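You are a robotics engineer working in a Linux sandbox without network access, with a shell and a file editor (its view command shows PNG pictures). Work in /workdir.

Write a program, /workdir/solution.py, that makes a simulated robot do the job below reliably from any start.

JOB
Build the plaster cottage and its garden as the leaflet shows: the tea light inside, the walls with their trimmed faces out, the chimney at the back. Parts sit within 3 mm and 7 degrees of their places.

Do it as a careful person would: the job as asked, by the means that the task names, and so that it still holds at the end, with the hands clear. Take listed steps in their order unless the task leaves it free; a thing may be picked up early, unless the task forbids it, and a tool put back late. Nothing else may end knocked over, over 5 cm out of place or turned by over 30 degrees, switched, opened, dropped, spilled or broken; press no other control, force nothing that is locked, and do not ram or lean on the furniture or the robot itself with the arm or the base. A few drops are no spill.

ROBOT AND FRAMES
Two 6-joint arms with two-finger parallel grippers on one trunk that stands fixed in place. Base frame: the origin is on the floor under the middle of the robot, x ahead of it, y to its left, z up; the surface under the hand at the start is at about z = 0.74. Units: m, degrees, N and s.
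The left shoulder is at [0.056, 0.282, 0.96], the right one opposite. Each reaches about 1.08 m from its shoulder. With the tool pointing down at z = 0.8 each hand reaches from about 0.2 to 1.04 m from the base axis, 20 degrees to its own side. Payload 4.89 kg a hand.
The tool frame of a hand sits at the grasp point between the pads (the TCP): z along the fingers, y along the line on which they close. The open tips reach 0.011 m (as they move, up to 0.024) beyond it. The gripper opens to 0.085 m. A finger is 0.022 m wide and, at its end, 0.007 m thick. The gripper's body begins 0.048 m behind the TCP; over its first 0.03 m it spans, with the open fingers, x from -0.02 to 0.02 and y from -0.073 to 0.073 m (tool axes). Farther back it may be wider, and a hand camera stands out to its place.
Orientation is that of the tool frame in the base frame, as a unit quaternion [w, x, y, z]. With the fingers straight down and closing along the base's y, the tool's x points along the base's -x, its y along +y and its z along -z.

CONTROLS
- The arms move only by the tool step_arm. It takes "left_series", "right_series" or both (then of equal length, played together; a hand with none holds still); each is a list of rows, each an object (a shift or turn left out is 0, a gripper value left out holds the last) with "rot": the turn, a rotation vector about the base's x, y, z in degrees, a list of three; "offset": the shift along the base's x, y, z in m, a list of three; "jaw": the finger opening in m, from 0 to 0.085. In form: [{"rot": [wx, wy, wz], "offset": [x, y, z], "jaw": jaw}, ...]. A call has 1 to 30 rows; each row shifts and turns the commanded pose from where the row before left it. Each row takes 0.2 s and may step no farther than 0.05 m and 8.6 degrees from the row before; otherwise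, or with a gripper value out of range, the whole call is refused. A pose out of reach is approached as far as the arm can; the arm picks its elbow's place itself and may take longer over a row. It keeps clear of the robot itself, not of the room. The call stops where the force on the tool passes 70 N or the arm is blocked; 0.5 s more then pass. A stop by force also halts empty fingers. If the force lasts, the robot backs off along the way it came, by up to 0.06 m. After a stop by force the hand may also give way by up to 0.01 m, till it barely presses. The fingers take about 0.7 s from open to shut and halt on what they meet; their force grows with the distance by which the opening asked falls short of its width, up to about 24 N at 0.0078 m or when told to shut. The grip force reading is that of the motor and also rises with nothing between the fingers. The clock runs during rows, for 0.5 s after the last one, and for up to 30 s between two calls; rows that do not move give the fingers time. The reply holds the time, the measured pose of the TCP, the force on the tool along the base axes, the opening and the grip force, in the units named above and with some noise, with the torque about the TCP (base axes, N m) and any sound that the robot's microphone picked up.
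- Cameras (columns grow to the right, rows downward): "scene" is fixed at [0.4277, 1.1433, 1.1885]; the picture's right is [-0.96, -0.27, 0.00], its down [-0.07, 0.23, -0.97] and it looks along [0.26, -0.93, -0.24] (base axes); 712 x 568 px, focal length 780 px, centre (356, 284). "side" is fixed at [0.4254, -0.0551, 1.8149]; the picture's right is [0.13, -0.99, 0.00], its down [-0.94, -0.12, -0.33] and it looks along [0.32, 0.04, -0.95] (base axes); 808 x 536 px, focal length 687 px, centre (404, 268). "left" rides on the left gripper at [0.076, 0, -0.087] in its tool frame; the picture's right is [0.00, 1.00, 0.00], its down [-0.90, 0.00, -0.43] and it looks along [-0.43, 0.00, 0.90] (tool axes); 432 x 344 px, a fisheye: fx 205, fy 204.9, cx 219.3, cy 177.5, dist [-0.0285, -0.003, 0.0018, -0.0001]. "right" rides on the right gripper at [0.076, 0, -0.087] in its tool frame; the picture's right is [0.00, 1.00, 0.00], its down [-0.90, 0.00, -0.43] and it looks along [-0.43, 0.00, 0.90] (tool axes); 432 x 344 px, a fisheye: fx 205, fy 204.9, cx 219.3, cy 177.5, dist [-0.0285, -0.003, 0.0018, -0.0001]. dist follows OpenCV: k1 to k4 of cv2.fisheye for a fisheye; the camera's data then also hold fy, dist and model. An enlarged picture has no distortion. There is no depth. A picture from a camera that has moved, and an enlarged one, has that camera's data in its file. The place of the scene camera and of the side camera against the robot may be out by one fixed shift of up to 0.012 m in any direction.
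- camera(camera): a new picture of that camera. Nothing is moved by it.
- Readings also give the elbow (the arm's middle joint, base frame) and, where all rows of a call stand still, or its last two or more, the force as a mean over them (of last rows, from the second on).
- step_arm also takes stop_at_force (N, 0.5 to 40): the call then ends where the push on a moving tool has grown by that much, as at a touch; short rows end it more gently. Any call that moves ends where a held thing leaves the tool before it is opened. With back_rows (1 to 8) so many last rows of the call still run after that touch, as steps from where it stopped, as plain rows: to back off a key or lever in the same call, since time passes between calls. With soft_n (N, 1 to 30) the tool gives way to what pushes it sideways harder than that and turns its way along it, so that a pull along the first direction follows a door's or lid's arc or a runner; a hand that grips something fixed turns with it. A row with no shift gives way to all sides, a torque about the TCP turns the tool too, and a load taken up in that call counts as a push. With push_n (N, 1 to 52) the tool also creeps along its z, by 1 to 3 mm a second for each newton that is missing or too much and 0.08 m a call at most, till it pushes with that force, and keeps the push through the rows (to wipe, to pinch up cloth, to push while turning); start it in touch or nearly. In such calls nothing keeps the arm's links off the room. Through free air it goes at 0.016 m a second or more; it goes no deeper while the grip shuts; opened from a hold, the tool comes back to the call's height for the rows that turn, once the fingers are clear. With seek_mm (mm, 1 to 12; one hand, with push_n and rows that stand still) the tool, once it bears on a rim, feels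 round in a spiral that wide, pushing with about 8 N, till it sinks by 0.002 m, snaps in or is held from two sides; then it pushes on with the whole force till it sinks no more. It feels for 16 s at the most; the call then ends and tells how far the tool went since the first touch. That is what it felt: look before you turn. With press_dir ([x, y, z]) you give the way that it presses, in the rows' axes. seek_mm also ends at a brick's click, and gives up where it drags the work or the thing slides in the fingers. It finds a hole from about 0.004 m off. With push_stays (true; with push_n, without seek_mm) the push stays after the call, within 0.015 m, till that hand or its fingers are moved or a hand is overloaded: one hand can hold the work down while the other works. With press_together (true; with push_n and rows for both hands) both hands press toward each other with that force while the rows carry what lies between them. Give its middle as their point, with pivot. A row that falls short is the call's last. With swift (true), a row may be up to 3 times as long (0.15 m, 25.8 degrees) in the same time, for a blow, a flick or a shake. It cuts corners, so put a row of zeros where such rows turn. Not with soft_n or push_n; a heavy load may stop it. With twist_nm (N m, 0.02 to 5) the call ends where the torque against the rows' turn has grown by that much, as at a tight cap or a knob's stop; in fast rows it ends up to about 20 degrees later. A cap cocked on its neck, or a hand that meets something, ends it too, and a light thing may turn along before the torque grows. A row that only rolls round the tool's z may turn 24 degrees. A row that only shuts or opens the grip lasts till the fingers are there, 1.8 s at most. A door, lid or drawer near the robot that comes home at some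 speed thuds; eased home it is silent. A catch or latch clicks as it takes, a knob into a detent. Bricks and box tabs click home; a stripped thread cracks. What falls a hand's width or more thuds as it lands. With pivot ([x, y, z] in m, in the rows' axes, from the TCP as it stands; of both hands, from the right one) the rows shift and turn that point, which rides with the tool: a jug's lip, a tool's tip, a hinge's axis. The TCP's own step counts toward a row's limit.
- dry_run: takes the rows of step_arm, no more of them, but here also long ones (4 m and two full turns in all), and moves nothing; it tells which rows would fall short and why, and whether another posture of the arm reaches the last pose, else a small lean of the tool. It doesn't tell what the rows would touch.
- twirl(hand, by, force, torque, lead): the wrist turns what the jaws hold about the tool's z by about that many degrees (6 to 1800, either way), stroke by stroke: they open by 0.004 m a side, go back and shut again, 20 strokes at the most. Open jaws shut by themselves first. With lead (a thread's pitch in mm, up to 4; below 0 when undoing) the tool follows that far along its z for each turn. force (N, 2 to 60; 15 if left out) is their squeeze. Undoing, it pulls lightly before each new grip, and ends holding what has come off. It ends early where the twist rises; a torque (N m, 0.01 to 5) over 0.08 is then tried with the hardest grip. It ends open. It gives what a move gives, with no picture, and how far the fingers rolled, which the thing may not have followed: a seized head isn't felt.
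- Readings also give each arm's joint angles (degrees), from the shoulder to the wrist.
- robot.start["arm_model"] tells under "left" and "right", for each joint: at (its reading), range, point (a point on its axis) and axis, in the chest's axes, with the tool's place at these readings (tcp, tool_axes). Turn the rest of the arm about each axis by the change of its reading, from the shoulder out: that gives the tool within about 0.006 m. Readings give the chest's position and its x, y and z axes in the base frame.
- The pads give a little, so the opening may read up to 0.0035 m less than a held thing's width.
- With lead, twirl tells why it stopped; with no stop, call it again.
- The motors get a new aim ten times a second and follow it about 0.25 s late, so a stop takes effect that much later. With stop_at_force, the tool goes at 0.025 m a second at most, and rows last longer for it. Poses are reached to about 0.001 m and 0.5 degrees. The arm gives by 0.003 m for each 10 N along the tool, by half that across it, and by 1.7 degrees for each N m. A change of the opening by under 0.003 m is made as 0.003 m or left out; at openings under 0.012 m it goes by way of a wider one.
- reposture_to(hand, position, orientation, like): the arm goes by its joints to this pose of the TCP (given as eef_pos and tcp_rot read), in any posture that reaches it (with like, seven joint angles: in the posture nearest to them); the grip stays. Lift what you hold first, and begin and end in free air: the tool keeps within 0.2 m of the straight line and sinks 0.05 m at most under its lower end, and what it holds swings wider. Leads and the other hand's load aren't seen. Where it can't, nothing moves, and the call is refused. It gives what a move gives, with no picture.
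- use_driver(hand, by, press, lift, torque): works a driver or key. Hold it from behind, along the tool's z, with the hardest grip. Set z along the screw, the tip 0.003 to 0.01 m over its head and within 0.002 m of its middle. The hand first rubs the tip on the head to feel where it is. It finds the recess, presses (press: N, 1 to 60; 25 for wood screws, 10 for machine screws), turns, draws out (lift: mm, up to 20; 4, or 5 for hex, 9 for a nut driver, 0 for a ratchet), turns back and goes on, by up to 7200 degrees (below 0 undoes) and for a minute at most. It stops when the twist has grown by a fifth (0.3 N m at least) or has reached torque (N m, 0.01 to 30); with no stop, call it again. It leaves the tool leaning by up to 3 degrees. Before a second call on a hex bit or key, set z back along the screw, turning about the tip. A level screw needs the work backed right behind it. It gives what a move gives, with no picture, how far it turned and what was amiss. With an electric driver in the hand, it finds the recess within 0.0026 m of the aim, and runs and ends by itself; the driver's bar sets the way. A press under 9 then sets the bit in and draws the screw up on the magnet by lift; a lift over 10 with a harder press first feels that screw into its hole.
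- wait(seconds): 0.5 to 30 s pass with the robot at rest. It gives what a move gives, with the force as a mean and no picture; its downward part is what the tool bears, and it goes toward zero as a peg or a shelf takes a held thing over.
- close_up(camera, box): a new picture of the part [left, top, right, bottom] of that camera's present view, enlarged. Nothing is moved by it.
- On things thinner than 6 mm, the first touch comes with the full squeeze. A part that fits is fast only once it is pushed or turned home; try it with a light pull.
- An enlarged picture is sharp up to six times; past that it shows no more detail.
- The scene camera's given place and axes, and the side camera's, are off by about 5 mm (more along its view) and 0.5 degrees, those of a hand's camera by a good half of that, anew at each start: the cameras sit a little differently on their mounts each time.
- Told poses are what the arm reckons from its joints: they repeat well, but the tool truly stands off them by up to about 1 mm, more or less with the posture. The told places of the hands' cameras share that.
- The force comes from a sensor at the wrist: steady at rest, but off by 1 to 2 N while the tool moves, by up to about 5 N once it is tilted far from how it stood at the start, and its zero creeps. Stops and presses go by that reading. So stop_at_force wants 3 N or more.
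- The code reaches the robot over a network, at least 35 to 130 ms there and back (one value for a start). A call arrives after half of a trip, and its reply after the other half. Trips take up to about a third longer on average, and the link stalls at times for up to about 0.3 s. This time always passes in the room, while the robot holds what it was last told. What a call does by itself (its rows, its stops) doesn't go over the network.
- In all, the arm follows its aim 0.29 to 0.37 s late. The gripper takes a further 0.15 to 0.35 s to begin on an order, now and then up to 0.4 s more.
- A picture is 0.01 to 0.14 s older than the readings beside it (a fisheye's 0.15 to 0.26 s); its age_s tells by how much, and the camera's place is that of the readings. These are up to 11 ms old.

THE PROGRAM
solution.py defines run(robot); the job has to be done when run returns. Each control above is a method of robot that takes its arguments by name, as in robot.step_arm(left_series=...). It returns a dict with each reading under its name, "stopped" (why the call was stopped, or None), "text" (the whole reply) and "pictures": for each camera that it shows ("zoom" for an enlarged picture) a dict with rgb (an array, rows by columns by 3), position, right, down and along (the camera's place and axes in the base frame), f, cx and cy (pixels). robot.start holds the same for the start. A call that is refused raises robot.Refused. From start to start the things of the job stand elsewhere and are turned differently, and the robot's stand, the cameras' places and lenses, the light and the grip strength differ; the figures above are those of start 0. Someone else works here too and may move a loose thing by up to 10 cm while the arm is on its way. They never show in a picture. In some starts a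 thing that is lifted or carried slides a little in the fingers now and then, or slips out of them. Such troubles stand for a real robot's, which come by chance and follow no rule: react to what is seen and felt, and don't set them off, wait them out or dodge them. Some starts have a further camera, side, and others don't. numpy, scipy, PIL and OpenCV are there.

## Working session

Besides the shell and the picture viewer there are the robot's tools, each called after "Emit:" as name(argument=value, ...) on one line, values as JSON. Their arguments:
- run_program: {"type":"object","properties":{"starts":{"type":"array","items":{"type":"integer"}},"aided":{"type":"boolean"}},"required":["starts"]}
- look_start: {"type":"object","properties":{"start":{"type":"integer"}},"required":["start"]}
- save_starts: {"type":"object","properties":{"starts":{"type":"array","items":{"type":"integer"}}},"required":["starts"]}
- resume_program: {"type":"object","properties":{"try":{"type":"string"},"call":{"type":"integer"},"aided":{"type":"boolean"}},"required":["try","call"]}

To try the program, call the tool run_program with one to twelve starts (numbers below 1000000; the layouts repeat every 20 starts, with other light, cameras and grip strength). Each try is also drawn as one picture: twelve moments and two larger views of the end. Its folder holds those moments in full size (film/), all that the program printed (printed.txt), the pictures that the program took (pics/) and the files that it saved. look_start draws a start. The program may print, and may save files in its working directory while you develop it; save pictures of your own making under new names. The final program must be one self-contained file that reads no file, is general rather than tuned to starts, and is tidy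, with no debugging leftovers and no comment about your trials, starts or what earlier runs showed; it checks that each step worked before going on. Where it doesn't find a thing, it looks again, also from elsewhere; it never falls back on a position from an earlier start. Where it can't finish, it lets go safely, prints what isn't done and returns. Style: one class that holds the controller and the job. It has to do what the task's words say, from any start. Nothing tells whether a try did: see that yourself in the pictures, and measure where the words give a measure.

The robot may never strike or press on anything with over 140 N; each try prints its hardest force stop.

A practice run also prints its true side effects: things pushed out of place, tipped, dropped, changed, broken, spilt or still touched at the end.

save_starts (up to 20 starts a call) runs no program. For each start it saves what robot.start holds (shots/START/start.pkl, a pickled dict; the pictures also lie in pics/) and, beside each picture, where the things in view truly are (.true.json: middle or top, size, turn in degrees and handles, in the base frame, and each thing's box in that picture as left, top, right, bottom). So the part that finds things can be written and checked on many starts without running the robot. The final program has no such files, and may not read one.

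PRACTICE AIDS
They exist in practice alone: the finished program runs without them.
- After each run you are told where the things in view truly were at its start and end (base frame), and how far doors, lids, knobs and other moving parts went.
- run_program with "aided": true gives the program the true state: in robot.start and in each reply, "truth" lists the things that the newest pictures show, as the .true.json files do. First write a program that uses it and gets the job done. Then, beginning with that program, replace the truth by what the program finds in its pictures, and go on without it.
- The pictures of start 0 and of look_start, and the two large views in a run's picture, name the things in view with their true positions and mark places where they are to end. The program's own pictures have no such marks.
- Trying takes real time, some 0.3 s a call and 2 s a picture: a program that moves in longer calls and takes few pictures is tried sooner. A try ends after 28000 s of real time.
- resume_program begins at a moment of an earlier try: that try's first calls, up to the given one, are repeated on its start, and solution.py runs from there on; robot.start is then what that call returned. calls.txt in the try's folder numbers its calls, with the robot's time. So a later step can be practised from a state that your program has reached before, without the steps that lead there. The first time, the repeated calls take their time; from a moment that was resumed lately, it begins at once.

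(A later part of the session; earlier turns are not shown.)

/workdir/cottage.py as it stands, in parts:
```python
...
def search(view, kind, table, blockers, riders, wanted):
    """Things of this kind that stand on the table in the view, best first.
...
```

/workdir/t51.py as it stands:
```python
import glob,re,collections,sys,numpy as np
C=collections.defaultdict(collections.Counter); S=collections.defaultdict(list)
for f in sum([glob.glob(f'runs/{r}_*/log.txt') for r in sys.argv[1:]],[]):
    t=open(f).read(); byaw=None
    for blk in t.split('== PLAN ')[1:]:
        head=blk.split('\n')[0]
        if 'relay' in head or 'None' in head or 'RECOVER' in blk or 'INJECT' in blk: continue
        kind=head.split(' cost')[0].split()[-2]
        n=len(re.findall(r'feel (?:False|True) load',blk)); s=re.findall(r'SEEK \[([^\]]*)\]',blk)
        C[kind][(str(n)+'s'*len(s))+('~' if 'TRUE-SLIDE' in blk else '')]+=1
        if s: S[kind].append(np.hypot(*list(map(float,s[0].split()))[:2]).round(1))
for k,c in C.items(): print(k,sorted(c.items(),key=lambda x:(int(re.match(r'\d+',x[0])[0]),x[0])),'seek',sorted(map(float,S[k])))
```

Emit:
run_program(starts=[52,54,47,41,49,59,46,40,50,43,45,56], aided=true)

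```text
start 52: the program ran to its end; ended at 762 s after 423 calls; force stops 0; side effects: none; picture: runs/040_start52/film.png
truly, at the start (base frame, m): garden base middle [0.825, -0.122, 0.748], turned -89.0 degrees; door gable middle [0.843, 0.224, 0.797], turned -70.0 degrees; heart gable middle [0.881, 0.118, 0.797], turned -70.0 degrees; window wall middle [0.782, 0.202, 0.776], turned -70.0 degrees; picket fence middle [0.721, 0.18, 0.768], turned -70.0 degrees; window wall middle [0.82, 0.097, 0.776], turned -70.0 degrees; picket fence middle [0.758, 0.075, 0.768], turned -70.0 degrees; cottage roof middle [0.986, -0.615, 0.78], turned 168.0 degrees; chimney middle [0.978, -0.432, 0.754], turned 175.0 degrees; battery tea light middle [0.671, -0.156, 0.758], turned 124.0 degrees; garden tree middle [0.88, -0.303, 0.772], turned -10.0 degrees; garden tree middle [0.901, -0.489, 0.772], turned -160.0 degrees; toadstool middle [0.956, -0.009, 0.758], turned 135.0 degrees; pond frog middle [0.848, -0.405, 0.746], turned 142.0 degrees; gift bow cast middle [0.727, 0.421, 0.746], turned -75.0 degrees; panel rack middle [0.801, 0.149, 0.748], turned -70.0 degrees
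truly, at the end (base frame, m): garden base middle [0.828, -0.12, 0.748], turned -88.0 degrees; door gable middle [0.815, -0.121, 0.797], turned -88.0 degrees; heart gable middle [0.896, -0.118, 0.798], turned 93.0 degrees; window wall middle [0.854, -0.084, 0.776], turned -177.0 degrees; picket fence middle [0.76, -0.175, 0.768], turned -88.0 degrees; window wall middle [0.857, -0.154, 0.776], turned 2.0 degrees; picket fence middle [0.756, -0.071, 0.768], turned -88.0 degrees; cottage roof middle [0.856, -0.119, 0.835], turned -88.0 degrees; chimney middle [0.891, -0.118, 0.879], turned -178.0 degrees; battery tea light middle [0.855, -0.12, 0.765], turned 126.0 degrees; garden tree middle [0.876, -0.033, 0.78], turned 52.0 degrees; garden tree middle [0.883, -0.204, 0.78], turned -54.0 degrees; toadstool middle [0.802, -0.04, 0.766], turned 48.0 degrees; pond frog middle [0.812, -0.2, 0.758], turned -90.0 degrees
roof: the roof isn't where it was
The cottage and its garden are built.

start 54: the program ran to its end; ended at 634 s after 388 calls; force stops 0; side effects: none; picture: runs/040_start54/film.png
truly, at the start (base frame, m): garden base middle [0.856, -0.244, 0.748], turned -86.0 degrees; door gable middle [0.914, 0.096, 0.797], turned -110.0 degrees; heart gable middle [0.875, -0.009, 0.797], turned -110.0 degrees; window wall middle [0.853, 0.119, 0.776], turned -110.0 degrees; picket fence middle [0.792, 0.141, 0.768], turned -110.0 degrees; window wall middle [0.814, 0.014, 0.776], turned -110.0 degrees; picket fence middle [0.753, 0.036, 0.768], turned -110.0 degrees; cottage roof middle [0.854, -0.567, 0.78], turned -180.0 degrees; chimney middle [0.877, -0.722, 0.754], turned -4.0 degrees; battery tea light middle [0.651, -0.266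, 0.758], turned 174.0 degrees; garden tree middle [0.943, -0.399, 0.772], turned 79.0 degrees; garden tree middle [1.039, -0.421, 0.772], turned -152.0 degrees; toadstool middle [0.655, -0.4, 0.758], turned 93.0 degrees; pond frog middle [0.674, -0.51, 0.746], turned 148.0 degrees; panel rack middle [0.834, 0.066, 0.748], turned -110.0 degrees; gift bow cast middle [0.727, 0.321, 0.746], turned -75.0 degrees
truly, at the end (base frame, m): garden base middle [0.856, -0.243, 0.748], turned -86.0 degrees; door gable middle [0.844, -0.244, 0.798], turned -86.0 degrees; heart gable middle [0.924, -0.238, 0.797], turned 94.0 degrees; window wall middle [0.886, -0.276, 0.776], turned 4.0 degrees; picket fence middle [0.79, -0.3, 0.768], turned -86.0 degrees; window wall middle [0.882, -0.206, 0.776], turned -176.0 degrees; picket fence middle [0.783, -0.197, 0.768], turned -85.0 degrees; cottage roof middle [0.885, -0.241, 0.835], turned -86.0 degrees; chimney middle [0.918, -0.238, 0.879], turned 94.0 degrees; battery tea light middle [0.884, -0.241, 0.765], turned 178.0 degrees; garden tree middle [0.902, -0.153, 0.78], turned 9.0 degrees; garden tree middle [0.914, -0.326, 0.78], turned -73.0 degrees; toadstool middle [0.828, -0.165, 0.766], turned 22.0 degrees; pond frog middle [0.843, -0.322, 0.758], turned -88.0 degrees
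The cottage and its garden are built.

start 47: the program ran to its end; ended at 644 s after 372 calls; force stops 0; side effects: none; picture: runs/040_start47/film.png
truly, at the start (base frame, m): garden base middle [0.794, -0.128, 0.748], turned -83.0 degrees; door gable middle [0.863, 0.281, 0.797], turned -86.0 degrees; heart gable middle [0.871, 0.17, 0.797], turned -86.0 degrees; window wall middle [0.799, 0.277, 0.776], turned -86.0 degrees; picket fence middle [0.734, 0.272, 0.768], turned -86.0 degrees; window wall middle [0.806, 0.165, 0.776], turned -86.0 degrees; picket fence middle [0.742, 0.16, 0.768], turned -86.0 degrees; cottage roof middle [0.836, -0.545, 0.78], turned 93.0 degrees; chimney middle [0.857, -0.397, 0.754], turned 24.0 degrees; battery tea light middle [0.573, 0.051, 0.758], turned -57.0 degrees; garden tree middle [0.85, -0.286, 0.772], turned 87.0 degrees; garden tree middle [0.724, -0.425, 0.772], turned 149.0 degrees; toadstool middle [0.652, -0.098, 0.758], turned 113.0 degrees; pond frog middle [0.646, -0.341, 0.746], turned -159.0 degrees; panel rack middle [0.803, 0.221, 0.748], turned -86.0 degrees; gift bow cast middle [0.677, 0.471, 0.746], turned -75.0 degrees
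truly, at the end (base frame, m): garden base middle [0.794, -0.128, 0.748], turned -83.0 degrees; door gable middle [0.782, -0.129, 0.797], turned -82.0 degrees; heart gable middle [0.862, -0.119, 0.798], turned 98.0 degrees; window wall middle [0.816, -0.09, 0.776], turned -172.0 degrees; picket fence middle [0.731, -0.189, 0.768], turned -82.0 degrees; window wall middle [0.826, -0.159, 0.776], turned 8.0 degrees; picket fence middle [0.717, -0.085, 0.768], turned -82.0 degrees; cottage roof middle [0.822, -0.124, 0.835], turned -83.0 degrees; chimney middle [0.856, -0.12, 0.879], turned 8.0 degrees; battery tea light middle [0.821, -0.125, 0.765], turned -80.0 degrees; garden tree middle [0.856, -0.207, 0.78], turned 165.0 degrees; garden tree middle [0.834, -0.037, 0.78], turned 97.0 degrees; toadstool middle [0.762, -0.052, 0.766], turned 15.0 degrees; pond frog middle [0.785, -0.208, 0.758], turned -85.0 degrees
roof: the roof isn't where it was
The cottage and its garden are built.

start 41: the program ran to its end; ended at 598 s after 353 calls; force stops 0; side effects: none; picture: runs/040_start41/film.png
truly, at the start (base frame, m): garden base middle [0.868, -0.186, 0.748], turned 96.0 degrees; door gable middle [0.892, 0.119, 0.797], turned -95.0 degrees; heart gable middle [0.882, 0.007, 0.797], turned -95.0 degrees; window wall middle [0.827, 0.124, 0.776], turned -95.0 degrees; picket fence middle [0.762, 0.13, 0.768], turned -95.0 degrees; window wall middle [0.817, 0.013, 0.776], turned -95.0 degrees; picket fence middle [0.752, 0.019, 0.768], turned -95.0 degrees; cottage roof middle [0.876, -0.421, 0.78], turned 4.0 degrees; chimney middle [0.946, -0.525, 0.754], turned -87.0 degrees; battery tea light middle [0.712, -0.134, 0.758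], turned -131.0 degrees; garden tree middle [0.734, -0.359, 0.772], turned -173.0 degrees; garden tree middle [0.763, -0.523, 0.772], turned 166.0 degrees; toadstool middle [0.682, -0.063, 0.758], turned -173.0 degrees; pond frog middle [0.725, -0.292, 0.746], turned 75.0 degrees; gift bow cast middle [0.727, 0.371, 0.746], turned -75.0 degrees; panel rack middle [0.822, 0.069, 0.748], turned -95.0 degrees
truly, at the end (base frame, m): garden base middle [0.868, -0.186, 0.748], turned 96.0 degrees; door gable middle [0.88, -0.184, 0.797], turned 96.0 degrees; heart gable middle [0.8, -0.193, 0.797], turned -84.0 degrees; window wall middle [0.835, -0.154, 0.776], turned -174.0 degrees; picket fence middle [0.932, -0.126, 0.768], turned 97.0 degrees; window wall middle [0.844, -0.223, 0.776], turned 6.0 degrees; picket fence middle [0.942, -0.23, 0.768], turned 96.0 degrees; cottage roof middle [0.84, -0.188, 0.834], turned 96.0 degrees; chimney middle [0.806, -0.191, 0.879], turned -84.0 degrees; battery tea light middle [0.84, -0.188, 0.765], turned -140.0 degrees; garden tree middle [0.825, -0.277, 0.78], turned -93.0 degrees; garden tree middle [0.807, -0.106, 0.78], turned 112.0 degrees; toadstool middle [0.899, -0.263, 0.766], turned -92.0 degrees; pond frog middle [0.877, -0.105, 0.758], turned 95.0 degrees
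The cottage and its garden are built.

start 49: the program ran to its end; ended at 610 s after 364 calls; force stops 0; side effects: none; picture: runs/040_start49/film.png
truly, at the start (base frame, m): garden base middle [0.731, -0.111, 0.748], turned 1.0 degrees; door gable middle [0.777, 0.247, 0.797], turned -95.0 degrees; heart gable middle [0.768, 0.136, 0.797], turned -95.0 degrees; window wall middle [0.712, 0.253, 0.776], turned -95.0 degrees; picket fence middle [0.647, 0.258, 0.768], turned -95.0 degrees; window wall middle [0.703, 0.141, 0.776], turned -95.0 degrees; picket fence middle [0.638, 0.147, 0.768], turned -95.0 degrees; cottage roof middle [0.695, -0.492, 0.78], turned -143.0 degrees; chimney middle [0.887, -0.463, 0.754], turned -172.0 degrees; battery tea light middle [0.548, -0.039, 0.758], turned 23.0 degrees; garden tree middle [0.818, -0.26, 0.772], turned 94.0 degrees; garden tree middle [0.738, -0.283, 0.772], turned -131.0 degrees; toadstool middle [0.563, -0.154, 0.758], turned 103.0 degrees; pond frog middle [0.57, -0.214, 0.746], turned -89.0 degrees; panel rack middle [0.708, 0.197, 0.748], turned -95.0 degrees; gift bow cast middle [0.627, 0.471, 0.746], turned -75.0 degrees
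truly, at the end (base frame, m): garden base middle [0.731, -0.111, 0.748], turned 1.0 degrees; door gable middle [0.731, -0.122, 0.797], turned 1.0 degrees; heart gable middle [0.729, -0.042, 0.797], turned -178.0 degrees; window wall middle [0.765, -0.082, 0.776], turned 91.0 degrees; picket fence middle [0.785, -0.179, 0.768], turned 1.0 degrees; window wall middle [0.695, -0.083, 0.776], turned -89.0 degrees; picket fence middle [0.68, -0.182, 0.768], turned 1.0 degrees; cottage roof middle [0.73, -0.083, 0.835], turned 1.0 degrees; chimney middle [0.729, -0.05, 0.879], turned -179.0 degrees; battery tea light middle [0.73, -0.083, 0.765], turned 24.0 degrees; garden tree middle [0.815, -0.057, 0.78], turned 125.0 degrees; garden tree middle [0.643, -0.061, 0.78], turned -129.0 degrees; toadstool middle [0.651, -0.135, 0.766], turned 90.0 degrees; pond frog middle [0.809, -0.128, 0.758], turned -1.0 degrees; gift bow cast middle [0.627, 0.471, 0.746], turned -75.0 degrees; gift butterfly cast middle [0.627, 0.56, 0.746], turned -110.0 degrees
The cottage and its garden are built.

start 59: the program ran to its end; ended at 572 s after 356 calls; force stops 0; side effects: none; picture: runs/040_start59/film.png
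truly, at the start (base frame, m): garden base middle [0.774, -0.2, 0.748], turned -10.0 degrees; door gable middle [0.796, 0.196, 0.797], turned -99.0 degrees; heart gable middle [0.778, 0.086, 0.797], turned -99.0 degrees; window wall middle [0.732, 0.207, 0.776], turned -99.0 degrees; picket fence middle [0.668, 0.217, 0.768], turned -99.0 degrees; window wall middle [0.714, 0.096, 0.776], turned -99.0 degrees; picket fence middle [0.65, 0.106, 0.768], turned -99.0 degrees; cottage roof middle [0.826, -0.554, 0.78], turned -105.0 degrees; chimney middle [0.9, -0.426, 0.754], turned 93.0 degrees; battery tea light middle [0.688, -0.041, 0.758], turned -118.0 degrees; garden tree middle [0.846, -0.377, 0.772], turned -152.0 degrees; garden tree middle [0.72, -0.345, 0.772], turned 11.0 degrees; toadstool middle [0.6, -0.389, 0.758], turned 82.0 degrees; pond frog middle [0.852, -0.007, 0.746], turned 16.0 degrees; panel rack middle [0.723, 0.151, 0.748], turned -99.0 degrees; gift bow cast middle [0.677, 0.421, 0.746], turned -75.0 degrees
truly, at the end (base frame, m): garden base middle [0.774, -0.2, 0.748], turned -9.0 degrees; door gable middle [0.772, -0.211, 0.797], turned -9.0 degrees; heart gable middle [0.785, -0.132, 0.797], turned 171.0 degrees; window wall middle [0.814, -0.178, 0.776], turned 81.0 degrees; picket fence middle [0.814, -0.278, 0.768], turned -9.0 degrees; window wall middle [0.744, -0.166, 0.776], turned -99.0 degrees; picket fence middle [0.711, -0.26, 0.768], turned -9.0 degrees; cottage roof middle [0.778, -0.172, 0.835], turned -9.0 degrees; chimney middle [0.783, -0.139, 0.879], turned 81.0 degrees; battery tea light middle [0.778, -0.173, 0.765], turned -128.0 degrees; garden tree middle [0.867, -0.164, 0.78], turned -131.0 degrees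; garden tree middle [0.697, -0.134, 0.78], turned 1.0 degrees; toadstool middle [0.692, -0.209, 0.766], turned 87.0 degrees; pond frog middle [0.848, -0.232, 0.758], turned -11.0 degrees; mini sanding block middle [0.61, 0.64, 0.748], turned -78.0 degrees
The cottage and its garden are built.

start 46: the program ran to its end; ended at 626 s after 377 calls; force stops 0; side effects: none; picture: runs/040_start46/film.png
truly, at the start (base frame, m): garden base middle [0.725, -0.013, 0.748], turned -2.0 degrees; door gable middle [0.86, 0.31, 0.797], turned -96.0 degrees; heart gable middle [0.848, 0.199, 0.797], turned -96.0 degrees; window wall middle [0.795, 0.317, 0.776], turned -96.0 degrees; picket fence middle [0.73, 0.324, 0.768], turned -96.0 degrees; window wall middle [0.783, 0.206, 0.776], turned -96.0 degrees; picket fence middle [0.718, 0.213, 0.768], turned -96.0 degrees; cottage roof middle [0.717, -0.272, 0.78], turned -132.0 degrees; chimney middle [0.805, -0.154, 0.754], turned 63.0 degrees; battery tea light middle [0.564, 0.094, 0.758], turned 42.0 degrees; garden tree middle [0.536, -0.331, 0.772], turned 139.0 degrees; garden tree middle [0.592, -0.482, 0.772], turned 83.0 degrees; toadstool middle [0.608, 0.19, 0.758], turned -73.0 degrees; pond frog middle [0.574, -0.154, 0.746], turned 106.0 degrees; leaflet middle [0.979, -0.151, 0.873], turned -88.0 degrees; gift bow cast middle [0.627, 0.521, 0.746], turned -75.0 degrees
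truly, at the end (base frame, m): garden base middle [0.725, -0.013, 0.748], turned -2.0 degrees; door gable middle [0.725, -0.026, 0.797], turned -2.0 degrees; heart gable middle [0.727, 0.055, 0.797], turned 178.0 degrees; window wall middle [0.761, 0.013, 0.776], turned 88.0 degrees; picket fence middle [0.775, -0.084, 0.768], turned -2.0 degrees; window wall middle [0.691, 0.016, 0.776], turned -92.0 degrees; picket fence middle [0.671, -0.081, 0.768], turned -2.0 degrees; cottage roof middle [0.726, 0.015, 0.835], turned -2.0 degrees; chimney middle [0.726, 0.048, 0.879], turned 89.0 degrees; battery tea light middle [0.726, 0.014, 0.765], turned 40.0 degrees; garden tree middle [0.641, 0.042, 0.78], turned 137.0 degrees; garden tree middle [0.812, 0.036, 0.78], turned 127.0 degrees; toadstool middle [0.644, -0.032, 0.766], turned -119.0 degrees; pond frog middle [0.802, -0.033, 0.758], turned -4.0 degrees; gift bow cast middle [0.627, 0.521, 0.746], turned -75.0 degrees; gift butterfly cast middle [0.627, 0.61, 0.746], turned -110.0 degrees
The cottage and its garden are built.

start 40: the program ran to its end; ended at 670 s after 387 calls; force stops 0; side effects: none; picture: runs/040_start40/film.png
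truly, at the start (base frame, m): garden base middle [0.825, -0.091, 0.748], turned -87.0 degrees; door gable middle [0.822, 0.287, 0.797], turned -61.0 degrees; heart gable middle [0.875, 0.188, 0.797], turned -61.0 degrees; window wall middle [0.765, 0.256, 0.776], turned -61.0 degrees; picket fence middle [0.708, 0.224, 0.768], turned -61.0 degrees; window wall middle [0.818, 0.157, 0.776], turned -61.0 degrees; picket fence middle [0.761, 0.126, 0.768], turned -61.0 degrees; cottage roof middle [0.745, -0.31, 0.78], turned -84.0 degrees; chimney middle [0.971, -0.479, 0.754], turned 64.0 degrees; battery tea light middle [0.667, 0.021, 0.758], turned -141.0 degrees; garden tree middle [0.65, -0.17, 0.772], turned 34.0 degrees; garden tree middle [0.671, -0.455, 0.772], turned -132.0 degrees; toadstool middle [0.626, -0.246, 0.758], turned -36.0 degrees; pond frog middle [0.652, -0.059, 0.746], turned 97.0 degrees; panel rack middle [0.792, 0.206, 0.748], turned -61.0 degrees
truly, at the end (base frame, m): garden base middle [0.822, -0.092, 0.748], turned -87.0 degrees; door gable middle [0.81, -0.092, 0.797], turned -87.0 degrees; heart gable middle [0.891, -0.088, 0.797], turned 93.0 degrees; window wall middle [0.848, -0.055, 0.776], turned -177.0 degrees; picket fence middle [0.755, -0.147, 0.768], turned -87.0 degrees; window wall middle [0.852, -0.125, 0.776], turned 3.0 degrees; picket fence middle [0.749, -0.043, 0.768], turned -87.0 degrees; cottage roof middle [0.851, -0.09, 0.834], turned -87.0 degrees; chimney middle [0.884, -0.089, 0.878], turned 93.0 degrees; battery tea light middle [0.85, -0.09, 0.765], turned -154.0 degrees; garden tree middle [0.879, -0.174, 0.78], turned 97.0 degrees; garden tree middle [0.87, -0.003, 0.78], turned -54.0 degrees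; toadstool middle [0.795, -0.013, 0.766], turned -123.0 degrees; pond frog middle [0.807, -0.17, 0.758], turned -89.0 degrees
roof: the roof isn't where it was
The cottage and its garden are built.

start 50: the program ran to its end; ended at 636 s after 371 calls; force stops 0; side effects: none; picture: runs/040_start50/film.png
truly, at the start (base frame, m): garden base middle [0.834, -0.211, 0.748], turned -90.0 degrees; door gable middle [0.9, 0.146, 0.797], turned -104.0 degrees; heart gable middle [0.873, 0.038, 0.797], turned -104.0 degrees; window wall middle [0.837, 0.162, 0.776], turned -104.0 degrees; picket fence middle [0.774, 0.178, 0.768], turned -104.0 degrees; window wall middle [0.81, 0.054, 0.776], turned -104.0 degrees; picket fence middle [0.747, 0.07, 0.768], turned -104.0 degrees; cottage roof middle [0.7, -0.41, 0.78], turned -2.0 degrees; chimney middle [0.844, -0.403, 0.754], turned -58.0 degrees; battery tea light middle [0.649, -0.261, 0.758], turned 170.0 degrees; garden tree middle [0.74, -0.544, 0.772], turned -69.0 degrees; garden tree middle [0.624, -0.535, 0.772], turned -122.0 degrees; toadstool middle [0.638, 0.058, 0.758], turned 94.0 degrees; pond frog middle [0.581, -0.271, 0.746], turned 95.0 degrees; gift bow cast middle [0.677, 0.371, 0.746], turned -75.0 degrees; gift heart cast middle [0.761, 0.373, 0.746], turned -50.0 degrees
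truly, at the end (base frame, m): garden base middle [0.833, -0.212, 0.748], turned -90.0 degrees; door gable middle [0.821, -0.211, 0.797], turned -90.0 degrees; heart gable middle [0.902, -0.211, 0.798], turned 91.0 degrees; window wall middle [0.861, -0.246, 0.776], turned 0.0 degrees; picket fence middle [0.763, -0.264, 0.768], turned -90.0 degrees; window wall middle [0.861, -0.176, 0.776], turned -180.0 degrees; picket fence middle [0.764, -0.16, 0.768], turned -90.0 degrees; cottage roof middle [0.862, -0.211, 0.835], turned -90.0 degrees; chimney middle [0.896, -0.212, 0.879], turned -90.0 degrees; battery tea light middle [0.861, -0.211, 0.765], turned 170.0 degrees; garden tree middle [0.885, -0.298, 0.78], turned 21.0 degrees; garden tree middle [0.886, -0.125, 0.78], turned -168.0 degrees; toadstool middle [0.811, -0.132, 0.766], turned -27.0 degrees; pond frog middle [0.814, -0.289, 0.758], turned -92.0 degrees; mini sanding block middle [0.61, 0.59, 0.748], turned -78.0 degrees
The cottage and its garden are built.

start 43: the program ran to its end; ended at 712 s after 389 calls; force stops 0; side effects: none; picture: runs/040_start43/film.png
truly, at the start (base frame, m): garden base middle [0.764, -0.179, 0.748], turned 89.0 degrees; door gable middle [0.74, 0.182, 0.797], turned -108.0 degrees; heart gable middle [0.706, 0.075, 0.797], turned -108.0 degrees; window wall middle [0.678, 0.202, 0.776], turned -108.0 degrees; picket fence middle [0.616, 0.222, 0.768], turned -108.0 degrees; window wall middle [0.644, 0.096, 0.776], turned -108.0 degrees; picket fence middle [0.582, 0.116, 0.768], turned -108.0 degrees; cottage roof middle [0.778, -0.434, 0.78], turned -62.0 degrees; chimney middle [0.947, -0.576, 0.754], turned 87.0 degrees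; battery tea light middle [0.584, -0.174, 0.758], turned 173.0 degrees; garden tree middle [0.584, -0.436, 0.772], turned -5.0 degrees; garden tree middle [0.658, -0.544, 0.772], turned 121.0 degrees; toadstool middle [0.54, -0.38, 0.758], turned -143.0 degrees; pond frog middle [0.626, -0.043, 0.746], turned 62.0 degrees; panel rack middle [0.661, 0.149, 0.748], turned -108.0 degrees; gift bow cast middle [0.627, 0.421, 0.746], turned -75.0 degrees
truly, at the end (base frame, m): garden base middle [0.771, -0.177, 0.748], turned 87.0 degrees; door gable middle [0.783, -0.178, 0.797], turned 87.0 degrees; heart gable middle [0.704, -0.175, 0.797], turned -93.0 degrees; window wall middle [0.745, -0.141, 0.776], turned 177.0 degrees; picket fence middle [0.844, -0.129, 0.768], turned 87.0 degrees; window wall middle [0.742, -0.211, 0.776], turned -3.0 degrees; picket fence middle [0.839, -0.232, 0.768], turned 87.0 degrees; cottage roof middle [0.744, -0.177, 0.834], turned 87.0 degrees; chimney middle [0.71, -0.176, 0.878], turned 87.0 degrees; battery tea light middle [0.743, -0.176, 0.765], turned 170.0 degrees; garden tree middle [0.716, -0.261, 0.78], turned 82.0 degrees; garden tree middle [0.724, -0.088, 0.78], turned 74.0 degrees; toadstool middle [0.789, -0.258, 0.766], turned -39.0 degrees; pond frog middle [0.795, -0.1, 0.758], turned 85.0 degrees; mini sanding block middle [0.56, 0.64, 0.748], turned -78.0 degrees; gift butterfly cast middle [0.627, 0.51, 0.746], turned -110.0 degrees
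roof: the roof isn't where it was
The cottage and its garden are built.

start 45: the program ran to its end; ended at 878 s after 472 calls; force stops 0; side effects: none; picture: runs/040_start45/film.png
truly, at the start (base frame, m): garden base middle [0.875, -0.189, 0.748], turned -93.0 degrees; door gable middle [0.826, 0.136, 0.797], turned -84.0 degrees; heart gable middle [0.837, 0.025, 0.797], turned -84.0 degrees; window wall middle [0.761, 0.129, 0.776], turned -84.0 degrees; picket fence middle [0.696, 0.123, 0.768], turned -84.0 degrees; window wall middle [0.773, 0.018, 0.776], turned -84.0 degrees; picket fence middle [0.708, 0.011, 0.768], turned -84.0 degrees; cottage roof middle [0.829, -0.416, 0.78], turned 35.0 degrees; chimney middle [1.014, -0.517, 0.754], turned -43.0 degrees; battery tea light middle [0.735, -0.226, 0.758], turned -119.0 degrees; garden tree middle [0.863, -0.618, 0.772], turned -65.0 degrees; garden tree middle [0.613, -0.345, 0.772], turned -149.0 degrees; toadstool middle [0.676, -0.366, 0.758], turned -84.0 degrees; pond frog middle [0.646, -0.453, 0.746], turned 68.0 degrees; panel rack middle [0.767, 0.074, 0.748], turned -84.0 degrees; gift bow cast middle [0.727, 0.371, 0.746], turned -75.0 degrees
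truly, at the end (base frame, m): garden base middle [0.874, -0.189, 0.748], turned -93.0 degrees; door gable middle [0.862, -0.188, 0.797], turned -93.0 degrees; heart gable middle [0.942, -0.192, 0.797], turned 87.0 degrees; window wall middle [0.9, -0.226, 0.776], turned -3.0 degrees; picket fence middle [0.807, -0.133, 0.768], turned -93.0 degrees; window wall middle [0.904, -0.155, 0.776], turned 177.0 degrees; picket fence middle [0.801, -0.236, 0.768], turned -94.0 degrees; cottage roof middle [0.901, -0.19, 0.834], turned -93.0 degrees; chimney middle [0.935, -0.191, 0.878], turned -3.0 degrees; battery tea light middle [0.902, -0.19, 0.765], turned -107.0 degrees; garden tree middle [0.921, -0.278, 0.78], turned 37.0 degrees; garden tree middle [0.931, -0.105, 0.78], turned 87.0 degrees; toadstool middle [0.857, -0.107, 0.766], turned -176.0 degrees; pond frog middle [0.851, -0.264, 0.758], turned -95.0 degrees
The cottage and its garden are built.

start 56: the program ran to its end; ended at 678 s after 403 calls; force stops 0; side effects: none; picture: runs/040_start56/film.png
truly, at the start (base frame, m): garden base middle [0.776, -0.105, 0.748], turned -90.0 degrees; door gable middle [0.784, 0.204, 0.797], turned -101.0 degrees; heart gable middle [0.762, 0.095, 0.797], turned -101.0 degrees; window wall middle [0.72, 0.217, 0.776], turned -101.0 degrees; picket fence middle [0.656, 0.23, 0.768], turned -101.0 degrees; window wall middle [0.699, 0.107, 0.776], turned -101.0 degrees; picket fence middle [0.635, 0.12, 0.768], turned -101.0 degrees; cottage roof middle [0.774, -0.398, 0.78], turned -43.0 degrees; chimney middle [0.798, -0.524, 0.754], turned 135.0 degrees; battery tea light middle [0.615, 0.005, 0.758], turned 95.0 degrees; garden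 tree middle [0.595, -0.447, 0.772], turned -100.0 degrees; garden tree middle [0.699, -0.279, 0.772], turned -81.0 degrees; toadstool middle [0.648, -0.333, 0.758], turned -95.0 degrees; pond frog middle [0.571, -0.118, 0.746], turned -40.0 degrees; panel rack middle [0.709, 0.162, 0.748], turned -101.0 degrees; gift bow cast middle [0.627, 0.471, 0.746], turned -75.0 degrees
truly, at the end (base frame, m): garden base middle [0.776, -0.106, 0.748], turned -91.0 degrees; door gable middle [0.764, -0.106, 0.797], turned -92.0 degrees; heart gable middle [0.844, -0.106, 0.797], turned 90.0 degrees; window wall middle [0.805, -0.071, 0.776], turned 180.0 degrees; picket fence middle [0.705, -0.158, 0.768], turned -91.0 degrees; window wall middle [0.804, -0.141, 0.776], turned -1.0 degrees; picket fence middle [0.706, -0.053, 0.768], turned -91.0 degrees; cottage roof middle [0.803, -0.106, 0.835], turned -90.0 degrees; chimney middle [0.837, -0.106, 0.878], turned 179.0 degrees; battery tea light middle [0.804, -0.106, 0.765], turned 79.0 degrees; garden tree middle [0.829, -0.021, 0.78], turned -23.0 degrees; garden tree middle [0.828, -0.192, 0.78], turned -7.0 degrees; toadstool middle [0.755, -0.026, 0.766], turned 174.0 degrees; pond frog middle [0.756, -0.184, 0.758], turned -93.0 degrees; gift bow cast middle [0.627, 0.471, 0.746], turned -75.0 degrees; gift butterfly cast middle [0.627, 0.56, 0.746], turned -110.0 degrees
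left tree: the tree isn't where it was
The cottage and its garden are built.
```

```bash
cd /workdir && cat chk.py; python3 chk.py 040; grep -h "gripped" runs/040_*/log.txt | python3 -c "
import sys,re,collections
D=collections.defaultdict(list)
for l in sys.stdin:
    m=re.search(r'gripped (.*?) (\[|None).*gap ([\d.]+) ([\d.]+)',l)
    D[m[1]].append((float(m[4]),float(m[3])))
for k,v in D.items(): print(k,len(v),'force',min(v)[0],sorted(v)[len(v)//2][0],sorted(x[0] for x in v)[-4:],'gap',min(x[1] for x in v),max(x[1] for x in v))
"; grep -B4 -A3 "MISS" runs/040_*/log.txt | cut -c1-210 | cut -d/ -f2- | head -70
```

```text
# last known truth of each part against its place on the base
import sys
from dev import *
def check(ts):
    base=[t for t in ts if t['name']=='garden base'][0]; B=upright(*base['centre'][:2],TABLE,base['yaw']*DEG); out=[]
    for name,(kind,x,y,z,yaw) in PLACES.items():
        goal=B@upright(x*MM,y*MM,z*MM,yaw*DEG); c=carry(goal,SHAPES[kind].middle)
        cand=[t for t in ts if NAMES.get(t['name'])==kind]
        if not cand: continue
        t=min(cand,key=lambda t:length(c-t['centre'])); e=B[:3,:3].T@(np.array(t['centre'])-c)*1000
        a=wrap(t['yaw']*DEG-heading(goal),period(kind) or 1e-9)/DEG
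        out.append((name,e,a,t.get('tilt',0)))
    return out
if __name__=='__main__':
  for d in sorted(glob.glob(f'runs/{sys.argv[1]}_start*'),key=lambda d:int(d.split('start')[1])):
    fs=sorted(glob.glob(d+'/v*.pkl')); seen={}
    for f in fs[-12:]:
        ts=load(f)['truth']
        if any(t['name']=='garden base' for t in ts):
            for name,e,a,tilt in check(ts):
                if length(e)<25 or name not in seen: seen[name]=(e,a,tilt)
    print(d.split('start')[1],'|','; '.join(f'{n} {np.round(e,1)} {a:.0f} t{t}' for n,(e,a,t) in seen.items() if length(e)>2.0 or abs(a)>4 or t>2))
40 | 
41 | frog [ 1.6  1.8 -0.1] -1 t0
43 | chimney [-2.2 -1.  -0.7] 0 t0
45 | 
46 | 
47 | 
49 | 
50 | 
52 | 
54 | 
56 | 
59 | 
light 12 force 8.0 12.9 [13.4, 13.4, 16.2, 16.2] gap 34.8 35.6
heart gable 15 force 16.9 22.3 [22.9, 22.9, 23.8, 25.7] gap 9.9 10.1
door gable 12 force 17.8 21.5 [23.7, 23.7, 23.9, 25.6] gap 9.9 10.1
wall 26 force 17.7 22.6 [23.2, 23.4, 25.4, 26.9] gap 9.9 10.1
roof 17 force 16.9 18.5 [19.5, 20.6, 21.7, 21.8] gap 21.8 24.1
chimney 12 force 16.6 18.3 [18.5, 18.6, 20.2, 21.9] gap 24.7 25.0
tree 24 force 16.8 17.7 [20.3, 20.9, 20.9, 21.0] gap 31.7 32.5
frog 13 force 16.5 17.7 [18.1, 18.6, 18.7, 18.9] gap 28.0 28.1
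toadstool 12 force 16.4 17.9 [18.3, 18.3, 18.5, 20.3] gap 31.5 32.0
fence 24 force 20.2 29.4 [30.2, 31.2, 31.8, 33.1] gap 7.9 60.8
040_start40/log.txt-329s c192 l misfit 0.25 right wall [-0.3  0.7 -0.   0.   0.  -0.2]
040_start40/log.txt-329s c192 l == PLAN roof right  cost 0.6 [ -0.   -0.   80.3  -0.    0.  -90. ] w 22 at [ 744.5 -310.7  740.     0.     0.   -84.7] cpu 0
040_start40/log.txt-338s c195 r v58 confirm roof  merit 0.84 share 0.85 n 476 d [0.4 0.6 0. ] err [-0.1 -0.1  0. ] yaw -0.7 tilt 0
040_start40/log.txt-340s c197 r v59 hover roof share 0.02 merit 0.01 n 426 [ 0.1  0.1 -0.1] err [52.9 37.9  0. ] yaw 0.3 tilt 0
040_start40/log.txt:340s c197 r MISS roof take 1636
040_start40/log.txt-340s c197 r RECOVER NoneType: None
040_start40/log.txt-343s c199 r LOCATE roof 0.745 -0.310
040_start40/log.txt-351s c205 r HUNT [60, 61, 62] roof merit 0.59 share 0.80 whole 1.00 tilt 0 [ 690.6 -348.6  742.1    0.2   -0.1  -85.1] err [-1.5 -0.7  2.1] yaw -0.1 tilt 0
--
040_start43/log.txt-307s c172 r == PLAN roof right  cost 0.8 [ 0.   0.  80.3  0.  -0.  90. ] w 22 at [ 778.8 -433.7  740.     0.     0.   -61.6] cpu 0
040_start43/log.txt-310s c174 r v51 confirm roof  merit 0.76 share 0.80 n 464 d [-0.5 -0.6 -0.1] err [ 0.3 -0.3  0. ] yaw 0.2 tilt 0
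040_start43/log.txt-315s c176 r v52 hover roof share 0.84 merit 0.81 n 420 [0.1 0.5 0.1] err [-14.7 -23.3   0. ] yaw 1.2 tilt 0
040_start43/log.txt-317s c177 r   feel False  [ 1.2 -0.5  6.9  0.2  0.1  0. ] [ 0.5 -0.3  0.8]
040_start43/log.txt:317s c177 r MISS roof take 1638
040_start43/log.txt-317s c177 r RECOVER NoneType: None
040_start43/log.txt-320s c179 r LOCATE roof 0.778 -0.434
040_start43/log.txt-332s c185 r HUNT [53, 54, 55] roof merit 0.60 share 0.81 whole 1.00 tilt 0 [ 817.9 -379.4  738.    -0.3   -0.3  -64.3] err [ 3.7  0.8 -2. ] yaw -0.3 tilt 0
--
040_start47/log.txt-308s c175 r   feel False load [-0.  -0.2  9.5  0.1 -0.  -0. ] [ 0.3  0.1 -0.5]
040_start47/log.txt-311s c177 r == PLAN roof right  cost 0.5 [ -0.   -0.   80.3  -0.    0.  -90. ] w 22 at [ 653.3 -550.   740.     0.     0.   150. ] cpu 0
040_start47/log.txt-316s c179 r v53 confirm roof  merit 0.86 share 0.88 n 517 d [-0.2 -0.5 -0.1] err [ 0.1 -0.5  0. ] yaw -0.1 tilt 0
040_start47/log.txt-318s c181 r v54 hover roof share 0.08 merit 0.04 n 422 [ 0.4 -0.3 -0.5] err [-42.9  53.5   0. ] yaw 0.9 tilt 0
040_start47/log.txt:318s c181 r MISS roof take 1636
040_start47/log.txt-318s c181 r RECOVER NoneType: None
040_start47/log.txt-321s c183 r LOCATE roof 0.653 -0.551
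040_start47/log.txt-327s c187 r HUNT [55, 56] roof merit 0.68 share 0.85 whole 1.00 tilt 0 [ 695.8 -604.6  739.3   -0.3   -0.   148.7] err [-0.3 -0.4 -0.7] yaw -0.3 tilt 0
--
040_start52/log.txt-377s c198 r   feel False load [ 0.4 -0.2 10.3 -0.2 -0.   0.2] [-0.7  0.7  1.3]
040_start52/log.txt-380s c200 r == PLAN roof right  cost 0.1 [ -0.   -0.   80.3  -0.    0.  -90. ] w 22 at [ 752.4 -550.   740.     0.     0.  -120. ] cpu 0
040_start52/log.txt-383s c202 r v58 confirm roof  merit 0.85 share 0.86 n 544 d [-0.8  0.1 -0.1] err [-0.3 -0.9  0. ] yaw -0.1 tilt 0
040_start52/log.txt-384s c204 r v59 hover roof share 0.01 merit 0.00 n 423 [0.1 0.1 0.1] err [ 1.7 92.1  0. ] yaw -1.1 tilt 0
040_start52/log.txt:384s c204 r MISS roof take 1636
040_start52/log.txt-384s c204 r RECOVER NoneType: None
040_start52/log.txt-388s c206 r LOCATE roof 0.752 -0.550
040_start52/log.txt-396s c212 r HUNT [60, 61, 62] roof merit 0.45 share 0.70 whole 1.00 tilt 1 [ 749.  -641.9  743.    -1.1    0.7 -120.1] err [-0.5  0.9  3. ] yaw -1.1 tilt 0
--
040_start56/log.txt-417s c239 r misfit 0.11 chimney [ -0.1  -0.3   0.    0.    0.  179.9]
040_start56/log.txt-417s c239 r == PLAN left tree right  cost 0.6 [ -0.    0.   57.6   0.    0.  165. ] w 32 at [ 593.6 -446.2  740.     0.     0.     0. ] cpu 1
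040_start56/log.txt-421s c241 r v70 confirm tree  merit 0.94 share 0.98 n 112 d [-0.2 -1.   0. ] err [-1.6 -0.1  0. ] yaw -0.0 tilt 0
040_start56/log.txt-423s c243 r v71 hover tree share 0.02 merit 0.00 n 143 [-0.5 -1.   0. ] err [-55.6 -15.1   0. ] yaw -0.0 tilt 0
040_start56/log.txt:423s c243 r MISS tree take 1636
040_start56/log.txt-423s c243 r RECOVER NoneType: None
040_start56/log.txt-426s c245 r LOCATE tree 0.593 -0.447
040_start56/log.txt-433s c251 r HUNT [72, 73, 74] tree merit 0.85 share 0.95 whole 1.00 tilt 0 [ 647.8 -432.6  740.4   -0.1   -0.4    0. ] err [-1.4 -0.6  0.4] yaw -0.0 tilt 0
```

```bash
cd /workdir && for d in runs/040_*; do echo -n "$d: "; grep -h "gripped" $d/log.txt | python3 -c "
import sys,re
print(' '.join('%s%s:%s'%(m[1][:2],'' if float(m[3])<50 else '*',m[4]) for m in (re.search(r'gripped (.*?) (\[|None).*gap ([\d.]+) ([\d.]+)',l) for l in sys.stdin)))"; done; python3 t51.py 040; grep -h "misfit" runs/040_*/log.txt | grep roof | cut -c1-100 | awk '{print $5}' | sort -n | tr '\n' ' '
```

```text
runs/040_start40: li:8.6 he:21.7 he:22.0 do:17.9 wa:21.9 wa:21.9 ro:17.9 ch:18.3 tr:16.8 tr:17.6 fr:17.7 to:18.2 fe:28.3 fe:28.4
runs/040_start41: li:12.9 he:20.7 do:21.4 wa:20.3 wa:20.9 ro:20.6 ch:20.2 tr:19.8 tr:20.9 fr:17.4 to:20.3 fe:26.6 fe*:20.2
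runs/040_start43: li:8.7 he:17.8 do:18.0 wa:18.9 wa:18.2 ro:18.1 ro:17.6 ch:16.8 tr:17.1 tr:17.1 fr:17.6 to:17.6 fe:22.9 fe:23.0
runs/040_start45: li:16.2 he:22.9 he:22.9 do:23.7 wa:22.6 wa:22.7 ro:21.7 ro:21.8 ch:21.9 tr:17.0 tr:20.3 fr:17.4 to:17.9 fe:28.9 fe:29.5
runs/040_start46: li:13.4 he:22.2 do:18.5 wa:23.0 wa:22.0 ro:18.5 ch:16.8 tr:17.5 tr:17.2 fr:17.7 to:18.3 fe:28.3 fe:29.4
runs/040_start47: li:16.2 he:23.8 do:23.3 wa:22.7 wa:23.4 ro:18.4 ro:18.5 ch:18.4 tr:18.3 tr:16.9 fr:18.9 to:16.9 fe:30.2 fe:31.2
runs/040_start49: li:10.2 he:22.8 do:23.9 wa:22.7 wa:22.0 ro:18.0 ch:18.5 tr:17.5 tr:17.9 fr:18.1 to:18.5 fe:29.0 fe:29.8
runs/040_start50: li:13.4 he:22.3 do:21.5 wa:22.3 wa:23.0 wa:22.5 ro:19.3 ch:17.1 tr:17.4 tr:18.5 fr:17.7 to:17.0 fe:29.9 fe:28.6
runs/040_start52: li:8.0 he:16.9 he:18.5 do:17.8 wa:17.7 wa:18.4 ro:18.6 ro:17.0 ch:16.6 tr:17.7 tr:17.8 fr:18.7 to:17.5 fe:20.7 fe:21.2
runs/040_start54: li:10.5 he:22.9 do:23.7 wa:23.0 wa:23.0 wa:23.2 ro:19.5 ro:18.8 ch:18.6 tr:18.4 tr:17.5 fr:18.6 to:17.1 fe:29.4 fe:29.7
runs/040_start56: li:9.6 he:25.7 do:25.6 wa:26.9 wa:25.4 ro:16.9 ch:16.8 tr:21.0 tr:20.9 fr:16.5 to:16.4 fe:31.8 fe:33.1
runs/040_start59: li:13.4 he:22.4 do:18.4 wa:22.5 wa:23.1 ro:19.1 ch:17.8 tr:17.2 tr:17.9 fr:18.0 fr:18.1 to:18.3 fe:30.0 fe:29.7
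light [('0', 1), ('1', 12)] seek []
gable [('1', 19), ('1~', 1), ('2', 1), ('3', 2), ('3~', 1)] seek []
wall [('1', 17), ('1~', 1), ('2', 1), ('3', 3), ('5', 2)] seek []
roof [('1', 12), ('1~', 2), ('5', 1)] seek []
chimney [('1', 6), ('1s', 5), ('1~', 1)] seek [0.1, 0.3, 0.4, 0.7, 1.2]
tree [('1', 18), ('1s', 4), ('1~', 2)] seek [2.9, 2.9, 3.3, 5.9]
frog [('1', 12)] seek []
toadstool [('1', 11), ('1s', 1)] seek [0.1]
fence [('1', 14), ('1~', 3), ('2', 2), ('2s', 5)] seek [0.4, 0.9, 1.4, 1.8, 1.9]
0.04 0.08 0.09 0.10 0.11 0.13 0.14 0.15 0.16 0.18 0.19 0.24 0.25 0.26 0.27 0.27 0.28 0.29 0.29 0.33 0.34 0.34 0.35 0.36 0.36 0.38 0.40 0.40 0.41 0.42 0.43 0.43 0.45 0.46 0.46 0.53 0.63 0.63 0.71 
```

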